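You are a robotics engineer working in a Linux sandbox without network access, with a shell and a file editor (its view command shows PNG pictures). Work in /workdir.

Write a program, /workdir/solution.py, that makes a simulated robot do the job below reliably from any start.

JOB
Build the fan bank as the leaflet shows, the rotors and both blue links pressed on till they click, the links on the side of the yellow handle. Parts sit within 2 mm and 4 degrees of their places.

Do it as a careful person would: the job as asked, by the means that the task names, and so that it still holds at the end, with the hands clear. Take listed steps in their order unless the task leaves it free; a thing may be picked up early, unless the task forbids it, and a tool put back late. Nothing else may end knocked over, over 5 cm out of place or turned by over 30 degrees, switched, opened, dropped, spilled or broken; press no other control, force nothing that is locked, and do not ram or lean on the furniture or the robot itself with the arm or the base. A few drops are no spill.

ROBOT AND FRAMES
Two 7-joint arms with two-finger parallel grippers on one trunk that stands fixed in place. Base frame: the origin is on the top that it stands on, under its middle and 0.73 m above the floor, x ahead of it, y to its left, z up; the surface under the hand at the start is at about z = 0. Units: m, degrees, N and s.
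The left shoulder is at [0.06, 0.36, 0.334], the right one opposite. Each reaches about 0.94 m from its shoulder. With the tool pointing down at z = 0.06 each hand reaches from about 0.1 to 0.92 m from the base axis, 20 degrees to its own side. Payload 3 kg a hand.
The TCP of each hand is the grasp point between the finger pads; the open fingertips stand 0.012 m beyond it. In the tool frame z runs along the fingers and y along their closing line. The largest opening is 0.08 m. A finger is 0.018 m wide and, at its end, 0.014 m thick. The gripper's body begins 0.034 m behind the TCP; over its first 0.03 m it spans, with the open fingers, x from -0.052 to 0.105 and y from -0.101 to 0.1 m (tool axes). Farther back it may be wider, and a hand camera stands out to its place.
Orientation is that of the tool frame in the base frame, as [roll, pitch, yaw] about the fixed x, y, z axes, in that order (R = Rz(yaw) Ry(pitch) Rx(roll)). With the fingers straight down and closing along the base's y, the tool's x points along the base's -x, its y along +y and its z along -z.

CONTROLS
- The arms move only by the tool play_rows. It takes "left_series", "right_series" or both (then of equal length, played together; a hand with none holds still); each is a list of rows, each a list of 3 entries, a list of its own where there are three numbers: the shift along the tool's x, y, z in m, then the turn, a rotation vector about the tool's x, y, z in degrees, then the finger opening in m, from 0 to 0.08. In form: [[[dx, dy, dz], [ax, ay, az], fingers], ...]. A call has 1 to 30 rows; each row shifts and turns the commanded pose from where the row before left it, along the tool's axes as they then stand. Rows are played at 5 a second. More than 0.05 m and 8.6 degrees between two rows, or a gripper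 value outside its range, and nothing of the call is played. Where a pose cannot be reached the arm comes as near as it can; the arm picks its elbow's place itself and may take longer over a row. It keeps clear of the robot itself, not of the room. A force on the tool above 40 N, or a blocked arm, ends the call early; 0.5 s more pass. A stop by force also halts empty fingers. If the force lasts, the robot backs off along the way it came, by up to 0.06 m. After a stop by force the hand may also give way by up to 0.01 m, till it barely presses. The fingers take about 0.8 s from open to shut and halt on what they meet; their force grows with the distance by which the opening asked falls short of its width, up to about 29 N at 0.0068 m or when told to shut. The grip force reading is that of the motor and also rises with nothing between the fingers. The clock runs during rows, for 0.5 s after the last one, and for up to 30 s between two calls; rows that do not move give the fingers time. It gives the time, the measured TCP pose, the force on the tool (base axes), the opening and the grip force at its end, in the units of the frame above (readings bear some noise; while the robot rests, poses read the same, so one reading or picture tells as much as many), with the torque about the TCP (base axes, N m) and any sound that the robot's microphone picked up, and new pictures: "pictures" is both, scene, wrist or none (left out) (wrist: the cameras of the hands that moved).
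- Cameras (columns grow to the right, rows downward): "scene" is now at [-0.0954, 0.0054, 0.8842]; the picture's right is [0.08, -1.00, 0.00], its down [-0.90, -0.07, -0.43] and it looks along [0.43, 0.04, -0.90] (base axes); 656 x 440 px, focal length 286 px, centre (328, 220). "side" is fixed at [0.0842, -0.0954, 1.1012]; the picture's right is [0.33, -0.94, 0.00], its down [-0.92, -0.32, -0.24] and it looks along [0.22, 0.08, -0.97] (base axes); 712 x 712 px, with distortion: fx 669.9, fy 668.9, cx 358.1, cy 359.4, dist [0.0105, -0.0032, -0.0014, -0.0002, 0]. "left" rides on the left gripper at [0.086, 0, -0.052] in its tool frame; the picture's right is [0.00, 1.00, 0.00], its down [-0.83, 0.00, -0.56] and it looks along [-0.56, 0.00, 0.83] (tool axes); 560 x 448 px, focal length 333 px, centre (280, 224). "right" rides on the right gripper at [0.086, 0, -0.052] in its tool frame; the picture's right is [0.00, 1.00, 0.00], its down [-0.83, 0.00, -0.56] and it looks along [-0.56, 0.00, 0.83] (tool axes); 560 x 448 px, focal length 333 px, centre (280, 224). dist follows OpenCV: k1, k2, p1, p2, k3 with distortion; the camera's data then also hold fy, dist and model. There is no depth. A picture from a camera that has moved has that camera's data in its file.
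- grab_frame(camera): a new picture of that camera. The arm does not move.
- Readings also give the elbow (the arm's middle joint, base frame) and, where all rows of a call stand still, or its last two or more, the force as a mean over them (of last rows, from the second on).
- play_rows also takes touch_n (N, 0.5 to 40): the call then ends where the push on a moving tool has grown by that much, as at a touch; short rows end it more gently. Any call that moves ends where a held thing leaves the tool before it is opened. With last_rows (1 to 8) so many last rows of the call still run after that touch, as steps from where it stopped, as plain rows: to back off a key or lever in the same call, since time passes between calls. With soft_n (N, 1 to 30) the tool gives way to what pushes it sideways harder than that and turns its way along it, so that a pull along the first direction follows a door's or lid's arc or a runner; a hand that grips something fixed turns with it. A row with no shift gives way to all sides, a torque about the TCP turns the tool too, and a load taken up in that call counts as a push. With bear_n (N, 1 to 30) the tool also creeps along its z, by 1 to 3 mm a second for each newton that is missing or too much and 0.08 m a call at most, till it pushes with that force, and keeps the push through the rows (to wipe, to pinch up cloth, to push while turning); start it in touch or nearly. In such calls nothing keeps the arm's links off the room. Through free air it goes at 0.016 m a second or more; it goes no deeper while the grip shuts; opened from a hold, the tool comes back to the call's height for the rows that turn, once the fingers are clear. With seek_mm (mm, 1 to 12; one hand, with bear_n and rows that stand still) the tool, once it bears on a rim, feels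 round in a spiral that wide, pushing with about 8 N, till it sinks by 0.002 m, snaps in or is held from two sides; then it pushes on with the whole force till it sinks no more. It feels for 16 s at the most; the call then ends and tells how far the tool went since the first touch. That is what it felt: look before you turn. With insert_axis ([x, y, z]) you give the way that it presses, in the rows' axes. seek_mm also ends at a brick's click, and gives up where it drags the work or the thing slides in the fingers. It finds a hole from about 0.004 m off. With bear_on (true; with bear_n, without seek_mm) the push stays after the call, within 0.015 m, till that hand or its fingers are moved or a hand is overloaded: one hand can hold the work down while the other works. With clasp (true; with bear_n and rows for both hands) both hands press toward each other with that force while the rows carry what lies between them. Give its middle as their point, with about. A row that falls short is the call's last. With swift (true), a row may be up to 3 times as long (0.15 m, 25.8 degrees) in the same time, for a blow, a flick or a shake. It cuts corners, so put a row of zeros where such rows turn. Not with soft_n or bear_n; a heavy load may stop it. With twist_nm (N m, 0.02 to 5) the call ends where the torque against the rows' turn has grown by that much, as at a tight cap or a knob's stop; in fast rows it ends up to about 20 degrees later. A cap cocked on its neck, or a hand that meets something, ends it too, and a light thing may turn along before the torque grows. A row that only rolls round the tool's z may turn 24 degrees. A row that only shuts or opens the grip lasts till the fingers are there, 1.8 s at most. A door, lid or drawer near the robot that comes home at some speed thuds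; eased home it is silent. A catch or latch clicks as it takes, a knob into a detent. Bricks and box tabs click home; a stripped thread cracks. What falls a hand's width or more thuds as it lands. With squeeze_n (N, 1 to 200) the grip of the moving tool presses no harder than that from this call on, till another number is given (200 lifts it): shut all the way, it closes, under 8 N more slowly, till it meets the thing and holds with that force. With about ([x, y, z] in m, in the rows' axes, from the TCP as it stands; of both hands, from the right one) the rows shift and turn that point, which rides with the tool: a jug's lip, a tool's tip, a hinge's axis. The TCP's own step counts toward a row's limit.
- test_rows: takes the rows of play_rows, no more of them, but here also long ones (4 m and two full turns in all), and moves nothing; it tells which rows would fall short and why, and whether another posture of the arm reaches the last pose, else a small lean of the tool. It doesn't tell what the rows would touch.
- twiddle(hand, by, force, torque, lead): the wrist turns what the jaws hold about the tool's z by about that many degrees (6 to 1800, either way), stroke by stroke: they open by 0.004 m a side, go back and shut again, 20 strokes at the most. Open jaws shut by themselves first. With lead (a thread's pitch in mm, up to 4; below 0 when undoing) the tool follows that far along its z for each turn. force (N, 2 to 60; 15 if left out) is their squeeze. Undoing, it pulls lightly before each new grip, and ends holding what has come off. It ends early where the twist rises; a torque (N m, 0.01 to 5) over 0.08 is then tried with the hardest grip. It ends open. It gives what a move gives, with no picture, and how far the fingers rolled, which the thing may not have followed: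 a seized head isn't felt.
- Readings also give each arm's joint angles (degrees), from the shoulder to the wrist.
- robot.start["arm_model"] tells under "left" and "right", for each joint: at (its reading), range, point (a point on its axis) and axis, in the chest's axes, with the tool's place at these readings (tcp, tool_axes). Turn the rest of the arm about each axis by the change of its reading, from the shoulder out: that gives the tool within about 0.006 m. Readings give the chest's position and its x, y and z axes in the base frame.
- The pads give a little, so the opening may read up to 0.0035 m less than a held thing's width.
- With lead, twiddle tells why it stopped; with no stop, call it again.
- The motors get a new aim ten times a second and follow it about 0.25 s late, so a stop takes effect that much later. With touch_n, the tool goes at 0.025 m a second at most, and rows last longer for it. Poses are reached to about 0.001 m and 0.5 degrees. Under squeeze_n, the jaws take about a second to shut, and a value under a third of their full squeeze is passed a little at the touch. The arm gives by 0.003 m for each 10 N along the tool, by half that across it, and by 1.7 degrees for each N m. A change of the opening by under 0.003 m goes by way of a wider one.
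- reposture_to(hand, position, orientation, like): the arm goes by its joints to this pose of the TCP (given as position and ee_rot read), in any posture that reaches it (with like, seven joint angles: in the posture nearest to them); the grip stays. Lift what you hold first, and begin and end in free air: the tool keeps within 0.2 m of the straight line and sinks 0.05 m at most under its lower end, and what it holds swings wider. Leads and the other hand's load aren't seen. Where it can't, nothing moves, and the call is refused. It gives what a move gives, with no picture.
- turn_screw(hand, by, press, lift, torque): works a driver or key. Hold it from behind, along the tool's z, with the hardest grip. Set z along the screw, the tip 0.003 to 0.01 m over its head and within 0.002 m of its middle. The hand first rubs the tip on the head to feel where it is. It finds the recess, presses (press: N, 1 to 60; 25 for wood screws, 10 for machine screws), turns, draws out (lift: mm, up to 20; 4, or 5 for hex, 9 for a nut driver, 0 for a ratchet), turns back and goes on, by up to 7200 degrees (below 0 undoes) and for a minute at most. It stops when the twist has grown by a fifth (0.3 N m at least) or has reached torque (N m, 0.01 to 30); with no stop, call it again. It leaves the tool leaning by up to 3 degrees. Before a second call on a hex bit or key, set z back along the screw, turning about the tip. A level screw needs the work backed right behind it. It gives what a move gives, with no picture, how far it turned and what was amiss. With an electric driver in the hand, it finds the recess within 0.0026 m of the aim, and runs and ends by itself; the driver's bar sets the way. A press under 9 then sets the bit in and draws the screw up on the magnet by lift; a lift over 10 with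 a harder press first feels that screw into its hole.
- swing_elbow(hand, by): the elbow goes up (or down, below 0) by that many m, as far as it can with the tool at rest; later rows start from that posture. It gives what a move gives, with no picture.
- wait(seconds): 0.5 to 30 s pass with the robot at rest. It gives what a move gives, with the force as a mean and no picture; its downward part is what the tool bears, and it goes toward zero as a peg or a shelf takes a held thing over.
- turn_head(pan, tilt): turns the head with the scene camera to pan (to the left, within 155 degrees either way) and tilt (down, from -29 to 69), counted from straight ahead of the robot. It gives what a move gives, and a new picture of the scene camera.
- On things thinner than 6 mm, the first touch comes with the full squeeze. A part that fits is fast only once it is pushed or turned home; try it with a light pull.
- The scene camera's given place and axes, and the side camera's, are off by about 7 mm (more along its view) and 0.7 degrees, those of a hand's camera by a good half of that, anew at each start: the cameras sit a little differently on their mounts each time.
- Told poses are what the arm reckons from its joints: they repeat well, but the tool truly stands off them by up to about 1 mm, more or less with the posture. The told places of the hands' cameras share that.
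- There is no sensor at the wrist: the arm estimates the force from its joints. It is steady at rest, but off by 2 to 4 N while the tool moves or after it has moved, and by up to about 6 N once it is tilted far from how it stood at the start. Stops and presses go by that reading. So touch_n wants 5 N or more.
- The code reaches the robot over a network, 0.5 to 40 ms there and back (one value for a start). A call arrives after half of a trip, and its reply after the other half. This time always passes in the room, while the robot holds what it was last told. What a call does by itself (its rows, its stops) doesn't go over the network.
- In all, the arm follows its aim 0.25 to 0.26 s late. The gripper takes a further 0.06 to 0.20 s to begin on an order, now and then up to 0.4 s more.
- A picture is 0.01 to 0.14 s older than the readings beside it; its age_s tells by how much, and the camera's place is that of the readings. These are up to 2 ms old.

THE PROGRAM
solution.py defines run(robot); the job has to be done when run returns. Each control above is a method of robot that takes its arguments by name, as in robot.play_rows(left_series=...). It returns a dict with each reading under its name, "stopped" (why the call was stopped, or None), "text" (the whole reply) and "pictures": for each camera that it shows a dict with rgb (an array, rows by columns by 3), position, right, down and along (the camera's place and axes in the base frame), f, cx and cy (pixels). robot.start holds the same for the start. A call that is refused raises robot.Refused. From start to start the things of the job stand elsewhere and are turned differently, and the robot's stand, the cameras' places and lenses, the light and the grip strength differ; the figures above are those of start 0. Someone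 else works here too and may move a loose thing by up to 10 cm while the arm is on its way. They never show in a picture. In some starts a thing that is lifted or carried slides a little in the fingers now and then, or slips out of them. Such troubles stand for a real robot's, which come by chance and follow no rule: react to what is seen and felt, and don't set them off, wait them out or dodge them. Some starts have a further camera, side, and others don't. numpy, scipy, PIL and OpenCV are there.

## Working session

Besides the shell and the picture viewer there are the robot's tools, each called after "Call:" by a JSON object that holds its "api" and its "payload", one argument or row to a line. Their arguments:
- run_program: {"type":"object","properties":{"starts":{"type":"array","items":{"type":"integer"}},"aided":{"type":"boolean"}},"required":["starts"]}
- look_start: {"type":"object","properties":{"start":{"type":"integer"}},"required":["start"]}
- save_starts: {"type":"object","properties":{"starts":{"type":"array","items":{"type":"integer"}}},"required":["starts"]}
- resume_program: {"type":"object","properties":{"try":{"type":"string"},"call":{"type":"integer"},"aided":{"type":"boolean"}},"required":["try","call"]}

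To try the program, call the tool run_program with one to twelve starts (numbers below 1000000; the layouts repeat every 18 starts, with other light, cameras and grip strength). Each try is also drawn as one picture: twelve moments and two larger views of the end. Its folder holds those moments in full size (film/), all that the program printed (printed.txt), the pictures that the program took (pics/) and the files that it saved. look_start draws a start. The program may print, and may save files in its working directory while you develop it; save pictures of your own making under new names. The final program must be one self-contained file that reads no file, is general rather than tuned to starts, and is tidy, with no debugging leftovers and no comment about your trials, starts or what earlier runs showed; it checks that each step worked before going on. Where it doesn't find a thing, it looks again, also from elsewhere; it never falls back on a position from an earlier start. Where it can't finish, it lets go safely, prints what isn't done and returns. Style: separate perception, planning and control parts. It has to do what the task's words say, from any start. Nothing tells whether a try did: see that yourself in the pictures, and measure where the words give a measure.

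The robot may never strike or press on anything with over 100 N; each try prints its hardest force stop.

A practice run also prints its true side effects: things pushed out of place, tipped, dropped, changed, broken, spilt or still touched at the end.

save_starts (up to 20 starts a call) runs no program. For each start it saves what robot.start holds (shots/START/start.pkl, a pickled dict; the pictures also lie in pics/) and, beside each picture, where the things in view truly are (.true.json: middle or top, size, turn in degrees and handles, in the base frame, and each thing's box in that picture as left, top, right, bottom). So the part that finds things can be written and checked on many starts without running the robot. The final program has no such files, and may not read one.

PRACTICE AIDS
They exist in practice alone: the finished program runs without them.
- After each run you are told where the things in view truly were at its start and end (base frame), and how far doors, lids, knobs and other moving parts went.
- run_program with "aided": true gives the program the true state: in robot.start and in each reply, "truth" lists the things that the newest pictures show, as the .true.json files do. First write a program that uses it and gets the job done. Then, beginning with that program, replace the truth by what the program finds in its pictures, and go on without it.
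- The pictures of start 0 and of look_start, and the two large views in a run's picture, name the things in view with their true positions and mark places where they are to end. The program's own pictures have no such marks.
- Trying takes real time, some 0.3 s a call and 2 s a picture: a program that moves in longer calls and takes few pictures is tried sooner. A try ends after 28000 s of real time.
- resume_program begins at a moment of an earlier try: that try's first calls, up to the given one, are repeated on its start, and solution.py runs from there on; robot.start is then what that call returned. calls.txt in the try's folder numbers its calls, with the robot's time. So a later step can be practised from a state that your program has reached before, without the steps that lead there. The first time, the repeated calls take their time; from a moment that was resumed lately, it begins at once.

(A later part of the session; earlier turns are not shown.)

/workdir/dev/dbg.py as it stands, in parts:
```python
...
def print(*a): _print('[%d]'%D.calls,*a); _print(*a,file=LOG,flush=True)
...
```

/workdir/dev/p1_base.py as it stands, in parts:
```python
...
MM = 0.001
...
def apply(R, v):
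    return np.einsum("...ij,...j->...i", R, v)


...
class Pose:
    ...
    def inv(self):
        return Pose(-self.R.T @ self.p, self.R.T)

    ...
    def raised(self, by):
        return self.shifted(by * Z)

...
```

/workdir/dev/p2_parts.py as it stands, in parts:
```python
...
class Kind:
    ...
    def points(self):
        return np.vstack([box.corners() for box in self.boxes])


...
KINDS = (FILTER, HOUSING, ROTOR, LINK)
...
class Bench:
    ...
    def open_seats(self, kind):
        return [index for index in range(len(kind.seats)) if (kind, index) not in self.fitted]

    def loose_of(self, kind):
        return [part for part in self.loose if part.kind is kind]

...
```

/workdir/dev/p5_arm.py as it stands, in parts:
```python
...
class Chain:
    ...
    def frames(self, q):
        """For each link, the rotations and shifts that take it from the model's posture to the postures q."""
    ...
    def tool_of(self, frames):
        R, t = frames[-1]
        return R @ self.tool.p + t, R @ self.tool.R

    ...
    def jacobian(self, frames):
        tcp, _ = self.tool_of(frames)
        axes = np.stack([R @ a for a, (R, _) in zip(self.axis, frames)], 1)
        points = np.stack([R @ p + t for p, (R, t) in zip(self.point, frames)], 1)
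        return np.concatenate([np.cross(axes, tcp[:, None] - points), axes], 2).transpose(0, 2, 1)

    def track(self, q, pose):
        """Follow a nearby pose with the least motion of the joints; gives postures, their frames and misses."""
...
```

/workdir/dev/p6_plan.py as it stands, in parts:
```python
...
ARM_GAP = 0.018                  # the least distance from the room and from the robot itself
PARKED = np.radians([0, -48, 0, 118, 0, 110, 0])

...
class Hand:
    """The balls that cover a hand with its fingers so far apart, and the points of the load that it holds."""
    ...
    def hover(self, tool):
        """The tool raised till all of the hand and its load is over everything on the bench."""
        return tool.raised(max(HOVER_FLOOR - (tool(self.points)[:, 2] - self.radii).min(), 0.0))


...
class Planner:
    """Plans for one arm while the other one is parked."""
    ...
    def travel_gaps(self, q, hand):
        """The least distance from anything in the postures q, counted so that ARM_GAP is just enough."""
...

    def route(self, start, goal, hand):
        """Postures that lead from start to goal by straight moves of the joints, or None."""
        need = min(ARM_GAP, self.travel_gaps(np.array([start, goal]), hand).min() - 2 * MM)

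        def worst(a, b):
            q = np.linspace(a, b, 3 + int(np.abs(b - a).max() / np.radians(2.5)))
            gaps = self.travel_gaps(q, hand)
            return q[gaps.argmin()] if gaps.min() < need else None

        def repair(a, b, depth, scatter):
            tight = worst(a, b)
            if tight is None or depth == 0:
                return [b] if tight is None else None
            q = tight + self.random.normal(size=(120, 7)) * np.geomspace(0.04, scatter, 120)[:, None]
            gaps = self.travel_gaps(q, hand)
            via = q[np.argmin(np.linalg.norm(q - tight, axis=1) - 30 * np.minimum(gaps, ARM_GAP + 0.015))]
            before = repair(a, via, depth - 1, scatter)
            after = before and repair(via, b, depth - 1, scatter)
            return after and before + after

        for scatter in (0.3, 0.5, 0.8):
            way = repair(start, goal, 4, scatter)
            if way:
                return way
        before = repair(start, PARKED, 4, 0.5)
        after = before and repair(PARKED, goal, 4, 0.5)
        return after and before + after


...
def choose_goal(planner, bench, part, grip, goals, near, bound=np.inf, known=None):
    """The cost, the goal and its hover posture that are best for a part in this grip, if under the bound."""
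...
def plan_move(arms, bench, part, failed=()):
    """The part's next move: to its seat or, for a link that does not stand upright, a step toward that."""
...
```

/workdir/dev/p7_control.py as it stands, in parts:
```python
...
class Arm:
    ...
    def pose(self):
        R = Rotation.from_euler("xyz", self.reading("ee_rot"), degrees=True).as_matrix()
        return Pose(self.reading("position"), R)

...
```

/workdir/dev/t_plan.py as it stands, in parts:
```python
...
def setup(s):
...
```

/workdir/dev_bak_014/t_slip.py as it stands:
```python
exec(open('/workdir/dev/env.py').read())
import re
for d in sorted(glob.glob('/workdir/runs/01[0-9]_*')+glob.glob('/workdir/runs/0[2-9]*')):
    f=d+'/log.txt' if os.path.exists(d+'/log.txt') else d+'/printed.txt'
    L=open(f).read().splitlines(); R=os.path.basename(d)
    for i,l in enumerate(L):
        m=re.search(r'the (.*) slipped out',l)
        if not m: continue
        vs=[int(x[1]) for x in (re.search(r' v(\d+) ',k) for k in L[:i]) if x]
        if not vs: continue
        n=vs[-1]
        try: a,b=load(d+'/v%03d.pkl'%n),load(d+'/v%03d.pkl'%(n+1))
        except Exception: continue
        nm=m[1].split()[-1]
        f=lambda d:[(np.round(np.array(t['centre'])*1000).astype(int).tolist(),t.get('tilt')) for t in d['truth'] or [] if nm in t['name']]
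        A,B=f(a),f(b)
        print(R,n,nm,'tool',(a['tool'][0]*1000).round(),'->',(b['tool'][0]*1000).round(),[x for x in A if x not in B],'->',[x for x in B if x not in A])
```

View /workdir/v/a.png

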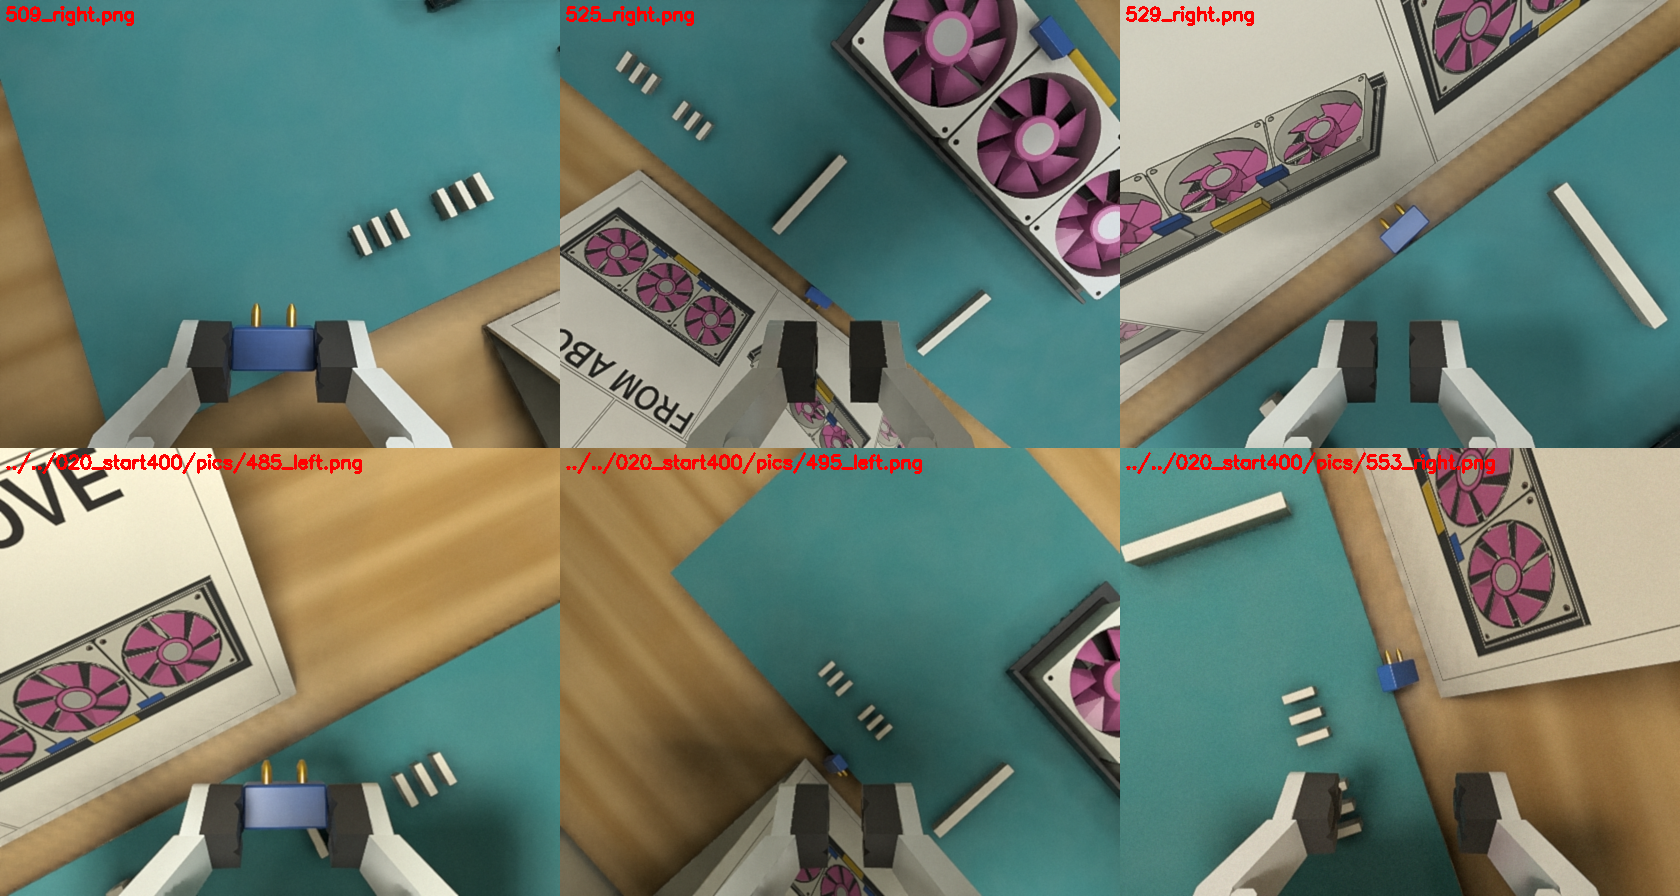

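```bash
cd /workdir && cat dev/t_slip.py; cat dev/t_plan.py; for r in 016 017 019; do python dev/t_slip.py $r 2>&1 | cut -c1-230; done
```

```text
exec(open('/workdir/dev/env.py').read())
import re
for d in sorted(sum((glob.glob('/workdir/runs/%s_*'%a) for a in sys.argv[1:]),[])):
    f=d+'/log.txt' if os.path.exists(d+'/log.txt') else d+'/printed.txt'
    L=open(f).read().splitlines(); R=os.path.basename(d)
    for i,l in enumerate(L):
        m=re.search(r'the (.*) slipped out',l)
        if not m: continue
        vs=[int(x[1]) for x in (re.search(r' v(\d+) ',k) for k in L[:i]) if x]
        if not vs: continue
        n=vs[-1]
        try: a,b=load(d+'/v%03d.pkl'%n),load(d+'/v%03d.pkl'%(n+1))
        except Exception: continue
        nm=m[1].split()[-1]
        f=lambda d:[(np.round(np.array(t['centre'])*1000).astype(int).tolist(),t.get('tilt')) for t in d['truth'] or [] if nm in t['name']]
        A,B=f(a),f(b)
        print(R,n,nm,'tool',(a['tool'][0]*1000).round(),'->',(b['tool'][0]*1000).round(),[x for x in A if x not in B],'->',[x for x in B if x not in A])
for f in ('p1_base','p2_parts','p3_edges','p5_arm','p6_plan','tools'): exec(open(f'/workdir/dev/{f}.py').read())
class A:
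    def __init__(s,side,pl): s.side,s.planner,s.joints=side,pl,PARKED
def setup(s):
    d=load(f'/workdir/shots/{s}/start.pkl'); T=truth(s); chest=Pose(d['chest position'],np.array(d['chest axes']).T)
    C={k:Chain(d['arm_model'][k],chest) for k in ('left','right')}
    B=[t for t in T if 'board' in t['name']][0]['centre']; L=[t for t in T if 'leaflet' in t['name']][0]['centre']
    bench=Bench(level([B[0],B[1],0.014]),level([L[0]-0.095-B[0],L[1]-B[1],0]))
    for t in T:
        c=np.array(t['centre'])
        if 'housing' in t['name']: bench.loose.append(Part(HOUSING,level([c[0],c[1],0.039],t['yaw'])))
        if 'rotor' in t['name']: bench.loose.append(Part(ROTOR,level(c+[0,0,0.010],t['yaw'])))
        if 'filter' in t['name']: P=level([c[0],c[1],0.026],t['yaw']+90); bench.loose.append(Part(FILTER,P@Pose([0.006,0,0])))
        if 'link' in t['name']:
            if t['tilt']: c[2]-=0.0005
            P=Pose(c,turn(Z,t['yaw'])@turn(X,t['tilt'])); bench.loose.append(Part(LINK,P@Pose([0,0,-0.003])))
    arms=[A('left',Planner(C['left'],C['right'])),A('right',Planner(C['right'],C['left']))]
    for a in arms: a.planner.set_room(bench.large_things())
    return bench,arms
if __name__=='__main__':
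  for s in map(int,sys.argv[1:]):
    bench,arms=setup(s); line='%2d'%s; t0=time.time(); act=None
    for kind in KINDS:
        line+=' '+kind.name.split()[-1][0].upper()+':'
        for it in range(8):
            if not bench.open_seats(kind): break
            part=bench.loose_of(kind)[0]; m=plan_move({a:0.3*(a is not act) for a in arms},bench,part)
            if not m.arm: line+=' NONE'; bench.loose.remove(part); bench.fitted.append((kind,bench.open_seats(kind)[0])); continue
            act=m.arm; c,g,q=choose_goal(m.arm.planner,bench,part,m.grip,m.goals,m.posture)
            tool=part.pose@m.grip.tool; lean=np.degrees(np.arcsin(tool.R[2,0]))
            line+=' %s%.1f'%(m.arm.side[0],m.cost)+('/%d'%round(lean) if abs(lean)>1 else '')+('*' if abs(m.posture[4])>1.8 else '')+{'seat':'','stand':'>st','spot':'>SPOT'}[g.place]
            if g.place=='seat': bench.loose.remove(part); bench.fitted.append((kind,g.index))
            else: part.pose=g.pose if g.place=='spot' else g.frame
    print(line,'%.0fs'%(time.time()-t0),flush=True)
016_start1 28 housing tool [412. 190.  94.] -> [392. 185. 212.] [] -> []
016_start1 43 rotor tool [ 230. -390.   53.] -> [ 270. -378.  209.] [([230, -390, 24], 0)] -> [([231, -388, 24], 0)]
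016_start109 40 rotor tool [ 232. -390.  103.] -> [ 272. -380.  209.] [] -> []
016_start2 15 filter tool [348. -65.  59.] -> [328. -60. 212.] [([396, -65, 32], 0)] -> [([394, -65, 32], 0)]
017_start200 29 housing tool [386. 178.  93.] -> [309.  51. 212.] [([386, 178, 89], 0)] -> [([367, 144, 27], 0)]
017_start200 80 link tool [ 209. -501.  104.] -> [ 507. -359.  212.] [([208, -501, 86], 0)] -> [([534, -375, 13], 90)]
017_start207 63 rotor tool [305.  82. 107.] -> [ 382. -341.  212.] [([303, 80, 87], 10)] -> [([412, -344, 24], 0)]
017_start208 28 housing tool [380. 179.  93.] -> [243. -46. 212.] [([381, 179, 88], 0)] -> [([347, 52, 40], 5)]
017_start210 41 rotor tool [300.  -9. 101.] -> [294.  11. 212.] [([300, -7, 79], 1)] -> [([300, -9, 38], 0)]
017_start210 73 link tool [ 465. -161.   97.] -> [ 445. -154.  212.] [] -> []
019_start300 40 rotor tool [ 280. -139.  101.] -> [287. -54. 212.] [([280, -140, 87], 0)] -> [([286, -121, 24], 0)]
019_start305 28 housing tool [458. 210.  94.] -> [438. 204. 212.] [] -> []
019_start305 56 rotor tool [ 405. -450.  101.] -> [ 411. -343.  212.] [([405, -450, 86], 0)] -> [([427, -377, 29], 8)]
019_start308 38 housing tool [280. 368.  70.] -> [266. 353. 212.] [([280, 366, 23], 10)] -> [([280, 364, 23], 10)]
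019_start308 54 rotor tool [ 230. -410.  104.] -> [ 307. -394.  212.] [([230, -411, 87], 1), ([355, -400, 24], 0)] -> [([321, -385, 36], 21), ([355, -399, 24], 0)]
019_start311 15 filter tool [ 398. -116.   58.] -> [ 377. -110.  212.] [([446, -115, 32], 0)] -> [([445, -115, 32], 0)]
```

```bash
cd /workdir && cat > dev/t_route.py <<'E'
exec(open('/workdir/dev/t_plan.py').read().split("if __name__")[0])
def survey(arm,q0,q1,hand,way):
    qs=np.vstack([np.linspace(a,b,20) for a,b in zip([q0]+way[:-1],way)])
    p,R=arm.planner.chain.tool_of(arm.planner.chain.frames(qs))
    a,b=p[0,:2],p[-1,:2]; t=np.clip((p[:,:2]-a)@(b-a)/max((b-a)@(b-a),1e-9),0,1)
    dev=np.linalg.norm(p[:,:2]-a-t[:,None]*(b-a),axis=1).max()
    return dev,p[:,2].max(),np.degrees(np.abs(q1-q0).max()),np.linalg.norm(np.diff(p,axis=0),axis=1).sum(),np.linalg.norm(b-a)
def routes(s,router):
    bench,arms=setup(s); act=None; out=[]
    for kind in KINDS:
        for it in range(8):
            if not bench.open_seats(kind): break
            part=bench.loose_of(kind)[0]; m=plan_move({a:0.3*(a is not act) for a in arms},bench,part)
            if not m.arm: bench.loose.remove(part); bench.fitted.append((kind,bench.open_seats(kind)[0])); continue
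            act=m.arm; pl=act.planner
            hand=Hand(m.grip.width,m.grip.tool.inv()(kind.points()))
            low=part.pose@m.grip.tool; q=m.posture[None]
            for z in np.linspace(pl.chain.pose(m.posture).p[2],hand.hover(low).p[2],5): q=pl.chain.track(q,low.raised(z-low.p[2]))[0]
            q0=q[0]
            c,g,q1=choose_goal(pl,bench,part,m.grip,m.goals,q0)
            way=router(pl,q0,q1,hand); act.joints=q1
            out.append((s,kind.name,act.side,g.place,q0,q1,hand,way and survey(act,q0,q1,hand,way),way and len(way),m.cost))
            if g.place=='seat': bench.loose.remove(part); bench.fitted.append((kind,g.index))
            else: part.pose=g.pose if g.place=='spot' else g.frame
    return out
if __name__=='__main__':
    for s in map(int,sys.argv[2:]):
        for s,n,side,place,q0,q1,hand,r,k,c in routes(s,eval(sys.argv[1])):
            if r is None or r[0]>0.03 or r[1]>0.14: print(s,n,side,place,'cost %.1f'%c,r and 'dev %.0f top %.0f dq %.0f len %.0f/%.0f'%(r[0]*1000,r[1]*1000,r[2],r[3]*1000,r[4]*1000),k,np.degrees(q0).round().astype(int),np.degrees(q1).round().astype(int),flush=True)
E
(python dev/t_route.py Planner.route 0 1 2 3 4 5 6 7 8 > /tmp/a.txt &  python dev/t_route.py Planner.route 9 10 11 12 13 14 15 16 17 > /tmp/b.txt; wait); cat /tmp/a.txt /tmp/b.txt
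```

```text
0 housing right seat cost 1.8 dev 57 top 118 dq 112 len 389/360 2 [ 50  32  26 120 -16  24 -27] [ 77   0 -37 166 -46   9  85]
0 rotor left seat cost 1.1 dev 80 top 111 dq 77 len 398/346 3 [ 33  68  58  77 -55  57 -25] [ 48   9   8 154  -4   7   0]
1 housing right seat cost 2.8 dev 53 top 124 dq 93 len 447/419 2 [ 22  57  60 107 -37  50  99] [ 34  -5  11 166   9  39   6]
1 rotor right seat cost 2.6 dev 69 top 104 dq 74 len 381/346 1 [-45  -9   6 168  -4  48  -5] [ 29  -2  14 160   9  50   6]
1 rotor right seat cost 0.6 dev 83 top 103 dq 61 len 482/442 1 [-17  -3  -9 163   1  30   4] [ 44  -1  12 160   9  30  18]
2 housing right seat cost 1.7 dev 42 top 118 dq 73 len 359/342 2 [ 44  26  32 130  15  28  80] [ 36  -4   9 165   9  39   7]
2 rotor left seat cost 3.7 dev 74 top 167 dq 94 len 506/346 4 [ 43  75  58  61 -41  61 -63] [ 79  13 -15 155 -13  -7  18]
2 link right seat cost 5.4 dev 102 top 183 dq 134 len 509/390 2 [-92 -82  98 170  69  84 -81] [ 42  -4   9 163  32  45  23]
2 link left stand cost 4.0 dev 85 top 102 dq 108 len 209/38 2 [  72   70  -28   45   34  101 -169] [ 73  43  -7  96 -64  41 -61]
2 link left seat cost 0.8 dev 30 top 110 dq 73 len 326/318 1 [54 49  6 79  4 58 56] [ 52   7  15 152  17  27  52]
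3 dust filter left seat cost 2.4 dev 49 top 134 dq 130 len 290/252 2 [ 25  28  16 123 -56  23 -92] [ 47  11  12 145  25  38  38]
3 housing left seat cost 1.6 dev 87 top 100 dq 62 len 489/445 1 [-15  -6  -2 167   7  39   7] [ 47  17  11 133  -5  50   2]
3 rotor left seat cost 1.1 dev 27 top 147 dq 77 len 384/346 2 [ 33  69  58  77 -55  57 -25] [ 48   9   8 154  -4   7   0]
3 link left stand cost 0.8 dev 39 top 104 dq 58 len 220/142 3 [53 67 11 51 27 88 52] [ 81  48 -25  92 -22  30  84]
4 rotor right seat cost 2.0 dev 60 top 106 dq 54 len 373/346 1 [-15  -7 -11 166   1  49   3] [ 39   7   4 148   7  53   8]
4 rotor right seat cost 0.4 dev 70 top 102 dq 55 len 471/442 1 [ -8  -1  -7 164   0  17  16] [ 47   6   7 153  -2  20  -4]
4 link right stand cost 2.6 dev 241 top 208 dq 129 len 570/101 3 [-23   5   8 158  51  53  19] [106  51 -73 157 130  31 -78]
4 link right seat cost 0.8 dev 36 top 99 dq 47 len 329/318 1 [  1   8   5 148   1  34   6] [ 48   0   7 160  19  26  38]
5 housing left seat cost 0.4 dev 30 top 98 dq 50 len 321/314 1 [ 44   2   0 162   0  16  27] [ 64  32   3 112  -2  36  39]
5 housing right seat cost 1.9 dev 48 top 137 dq 98 len 417/384 2 [ 25  54  53 102 -29  50  91] [ 44   4   3 153  -7  42  -7]
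5 rotor right seat cost 2.0 dev 60 top 106 dq 54 len 373/346 1 [-15  -7 -11 166   1  49   3] [ 39   7   4 148   7  53   8]
5 rotor right seat cost 0.4 dev 70 top 102 dq 55 len 471/442 1 [ -8  -1  -7 164   0  17  16] [ 47   6   7 153  -2  20  -4]
5 link left seat cost 1.9 dev 17 top 176 dq 83 len 339/286 2 [ 69  69 -12  46  -8  57  70] [106  27 -34 129 -12  23  87]
5 link left stand cost 1.5 dev 31 top 126 dq 92 len 151/83 2 [61 57 12 77 61 10 96] [ 70  65  -7  57 -31  50  86]
5 link right seat cost 0.9 dev 46 top 99 dq 46 len 373/357 1 [  2   8  -2 149   1  34   0] [ 48   0   7 160  19  26  38]
6 rotor right seat cost 2.0 dev 60 top 106 dq 54 len 373/346 1 [-15  -7 -11 166   1  49   3] [ 39   7   4 148   7  53   8]
6 rotor right seat cost 0.4 dev 70 top 102 dq 55 len 471/442 1 [ -8  -1  -7 164   0  17  16] [ 47   6   7 153  -2  20  -4]
6 link right seat cost 1.8 dev 33 top 104 dq 57 len 296/286 1 [  3  11  -3 141   1  47  -1] [ 60  -7 -20 167  18  36  24]
6 link right seat cost 0.8 dev 46 top 99 dq 46 len 373/357 1 [  2   8  -2 149   1  34   0] [ 48   0   7 160  19  26  38]
7 housing left seat cost 1.4 dev 84 top 98 dq 68 len 477/434 1 [-20  -5  -5 166   0  39   1] [ 48  12   6 141  -4  47  -2]
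7 rotor right seat cost 0.7 dev 66 top 104 dq 37 len 468/442 1 [ 17  -2  -7 165  -1  17  40] [ 53  22  11 128  -8  31   9]
7 link left stand cost 1.0 dev 39 top 125 dq 72 len 204/143 2 [ 38  41  25 106  50  38  59] [ 85  44 -30 105 -22  23  84]
8 dust filter right seat cost 2.1 dev 42 top 124 dq 124 len 281/255 2 [ 20  32  25 117 -59  33 -83] [ 44  13  16 142  22  38  41]
8 rotor right seat cost 0.7 dev 65 top 104 dq 44 len 467/442 1 [  8  -2   2 165   0  17  10] [ 53  22  11 128  -8  31   9]
8 link left stand cost 0.8 dev 51 top 125 dq 56 len 208/142 3 [44 56 19 73 22 79 49] [ 85  44 -30 105 -22  23  84]
8 link right seat cost 0.7 dev 37 top 98 dq 47 len 368/357 1 [ 22   9  -2 150   1  21  20] [ 64  15   2 140  -1  25  67]
9 housing right seat cost 1.4 dev 42 top 115 dq 80 len 406/369 2 [ 31  71  61  78 -57  60 -41] [ 48   8   6 158   1   4  -6]
9 rotor left seat cost 1.1 dev 81 top 111 dq 77 len 398/346 3 [ 33  69  58  77 -55  57 -25] [ 48   9   8 154  -4   7   0]
9 link left stand cost 0.8 dev 52 top 117 dq 58 len 202/142 2 [53 67 12 51 27 88 52] [ 82  48 -25  93 -22  30  84]
9 link right stand cost 3.4 dev 118 top 169 dq 186 len 521/174 4 [ 86  62 -72 137  42  51  91] [  -2    9   23  153 -143   29  -20]
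10 rotor left seat cost 3.7 dev 73 top 166 dq 93 len 504/346 4 [ 43  75  58  61 -41  60 -63] [ 79  13 -15 155 -13  -7  18]
10 link left stand cost 1.9 dev 38 top 153 dq 154 len 186/83 2 [  52   47   13   92 -129    4  -61] [ 78  50 -15  84 -30  39  92]
10 link left seat cost 0.7 dev 36 top 106 dq 75 len 298/286 1 [54 59 10 61  0 66 60] [ 60  17  11 136  12  31  60]
10 link right seat cost 1.8 dev 68 top 103 dq 99 len 469/442 1 [ -7   6   6 153  -2  21 -32] [ 56   1  11 161   0  18  67]
11 housing right seat cost 1.0 dev 39 top 102 dq 89 len 418/397 2 [ 43  65  42  69 -41  52 -13] [ 48   8   6 158   1   4  -6]
11 housing left seat cost 0.7 dev 34 top 94 dq 41 len 327/317 1 [  6   7  -5 155   2  18  33] [ 47   2   2 161   0  16  50]
11 rotor left seat cost 1.1 dev 81 top 111 dq 77 len 398/346 3 [ 33  69  58  77 -55  57 -25] [ 48   9   8 154  -4   7   0]
11 link left stand cost 2.2 dev 50 top 152 dq 131 len 169/35 2 [  50   47    6   88 -140   -1  -46] [ 82  48 -25  93 -22  30  84]
12 housing right seat cost 1.3 dev 31 top 126 dq 63 len 340/322 2 [ 42  48  34  94 -43  40  37] [ 46   8   8 157  -3   4  -3]
12 housing left seat cost 2.6 dev 166 top 115 dq 177 len 562/375 1 [ 14   4 -18 162 146 -16 -61] [ 68   2 -25 166 -31   2  44]
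12 rotor right seat cost 0.9 dev 69 top 108 dq 47 len 471/442 1 [ 40   1 -21 158 -13  29 -30] [ 56  31  12 110 -13  49 -14]
12 link left stand cost 0.8 dev 50 top 120 dq 61 len 207/142 3 [47 47 10 87 29 77 41] [ 94  42 -40 115 -12  16  77]
12 link left seat cost 2.6 dev 67 top 137 dq 175 len 537/473 3 [ 36  54  41  93 -54  31  24] [112  12 -34 158 121 -15 -44]
13 housing right seat cost 1.3 dev 31 top 126 dq 63 len 340/322 2 [ 42  48  34  94 -43  40  37] [ 46   8   8 157  -3   4  -3]
13 housing left seat cost 1.5 dev 70 top 96 dq 64 len 426/394 1 [-26  -6   0 167  -2  39  -2] [ 37   5   8 152  21  39  26]
13 rotor right seat cost 0.9 dev 69 top 108 dq 47 len 471/442 1 [ 39   1 -21 158 -13  29 -30] [ 56  31  12 110 -13  49 -14]
14 housing left seat cost 0.4 dev 69 top 97 dq 48 len 490/463 1 [ 17   3   2 160   0  17  18] [ 64  31   3 112  -2  36  39]
14 housing right seat cost 2.7 dev 84 top 167 dq 99 len 558/403 4 [ 22  70  67  94 -48  65  92] [ 44   4   3 153  -7  42  -7]
14 rotor right seat cost 2.0 dev 60 top 106 dq 54 len 373/346 1 [-15  -7 -11 166   1  49   3] [ 39   7   4 148   7  53   8]
14 rotor right seat cost 0.4 dev 70 top 102 dq 55 len 471/442 1 [ -8  -1  -7 164   0  17  16] [ 47   6   7 153  -2  20  -4]
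14 link right stand cost 2.6 dev 141 top 164 dq 149 len 515/123 3 [-42   0  21 166  73  48  19] [106  51 -73 157 130  31 -78]
14 link right seat cost 0.8 dev 46 top 99 dq 46 len 373/357 1 [  2   8  -2 149   1  34   0] [ 48   0   7 160  19  26  38]
15 rotor left seat cost 1.1 dev 81 top 111 dq 77 len 398/346 3 [ 33  69  58  77 -55  57 -25] [ 48   9   8 154  -4   7   0]
15 link right stand cost 3.1 dev 225 top 139 dq 120 len 612/79 6 [ -4  28   1 119  15  77  12] [104  39 -67 151 135  16 -84]
15 link right stand cost 2.5 dev 174 top 144 dq 124 len 447/110 3 [-23   3  28 162  69  47  21] [101  35 -60 145 138   8 -86]
16 housing right seat cost 1.4 dev 43 top 108 dq 102 len 449/419 3 [ 46  73  50  56 -60  63  47] [ 48   8   6 158   1   4  -6]
16 rotor left seat cost 1.1 dev 81 top 111 dq 77 len 398/346 3 [ 33  69  58  77 -55  57 -25] [ 48   9   8 154  -4   7   0]
16 link right seat cost 1.6 dev 49 top 105 dq 113 len 396/379 1 [  3  12   0 144   0  24 -57] [ 49  -1   7 164   0  17  56]
16 link left stand cost 0.7 dev 32 top 132 dq 58 len 186/142 2 [53 67 11 51 27 88 52] [ 81  48 -25  93 -22  30  84]
17 housing right seat cost 2.7 dev 52 top 106 dq 69 len 431/410 2 [ 24  75  69  84 -43  73  81] [ 25   6  13 151  22  47  21]
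17 rotor right seat cost 2.0 dev 60 top 106 dq 54 len 373/346 1 [-15  -7 -11 166   1  49   3] [ 39   7   4 148   7  53   8]
17 rotor right seat cost 0.4 dev 70 top 102 dq 55 len 471/442 1 [ -8  -1  -7 164   0  17  16] [ 47   6   7 153  -2  20  -4]
17 link right seat cost 1.6 dev 33 top 104 dq 57 len 296/286 1 [  3  11  -3 141   1  47  -1] [ 59  -7 -20 167  18  36  24]
17 link right seat cost 0.8 dev 46 top 99 dq 46 len 373/357 1 [  2   8  -2 149   1  34   0] [ 48   0   7 160  19  26  38]
```

```bash
cd /workdir
python - <<'E'
p='/workdir/dev/p6_plan.py'
s=open(p).read()
s=s.replace('''    def route(self, start, goal, hand):
        """Postures that lead from start to goal by straight moves of the joints, or None."""
        need = min(ARM_GAP, self.travel_gaps(np.array([start, goal]), hand).min() - 2 * MM)
''','''    def least_gap(self, start, goal, hand):
        return min(ARM_GAP, self.travel_gaps(np.array([start, goal]), hand).min() - 2 * MM)

    def beeline(self, start, goal, hand):
        """Postures from start to goal that keep the hand low and over the straight line between them, or None."""
        chain, need = self.chain, self.least_gap(start, goal, hand)

        def places(frames):
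            p, R = chain.tool_of(frames)
            return np.c_[p[:, :2], p[:, 2] + (R[:, 2] @ hand.points.T - hand.radii).min(1)]

        first, last = places(chain.frames(np.array([start, goal])))
        count = int(max(np.linalg.norm(last - first) / STAGE, np.degrees(np.abs(goal - start).max()) / 20)) + 1
        share = np.linspace(0, 1, count + 1)[:, None]
        for scatter in np.linspace(0, 0.8, 60):
            q = start + share * (goal - start) + np.sin(np.pi * share) * scatter * self.random.normal(size=7)
            for _ in range(5):
                frames = chain.frames(q)
                miss = first + share * (last - first) - places(frames)
                step = apply(np.linalg.pinv(chain.jacobian(frames)[:, :3]), miss)
                q[1:-1] = np.clip(q + step, *(chain.range + np.radians([3, -3])).T)[1:-1]
            fine = np.linspace(q[:-1], q[1:], 8).reshape(-1, 7)
            shunned = any(np.linalg.norm(q[1:-1] - failed, axis=1).min(initial=1) < 0.2 for failed in self.shunned)
            smooth = np.abs(miss).max() < 0.01 and np.degrees(np.abs(np.diff(q, axis=0))).max() < 40
            if smooth and not shunned and self.travel_gaps(fine, hand).min() >= need:
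                return list(q[1:])
        return None

    def route(self, start, goal, hand):
        """Postures that lead from start to goal by straight moves of the joints, or None."""
        need = self.least_gap(start, goal, hand)
''')
s=s.replace('''PARKED = np''','''STAGE = 0.08                     # a load is carried in stages this long, which are too short to pick up speed
PARKED = np''')
open(p,'w').write(s)
E
(python dev/t_route.py Planner.beeline 0 1 2 3 4 5 6 7 8 > /tmp/a.txt &  python dev/t_route.py Planner.beeline 9 10 11 12 13 14 15 16 17 > /tmp/b.txt; wait); cat /tmp/a.txt /tmp/b.txt
```

```text
2 rotor left seat cost 3.7 None None [ 43  75  58  61 -41  61 -63] [ 79  13 -15 155 -13  -7  18]
10 rotor left seat cost 3.7 None None [ 43  75  58  61 -41  60 -63] [ 79  13 -15 155 -13  -7  18]
12 housing left seat cost 2.6 None None [ 14   4 -18 162 146 -16 -61] [ 68   2 -25 166 -31   2  44]
```

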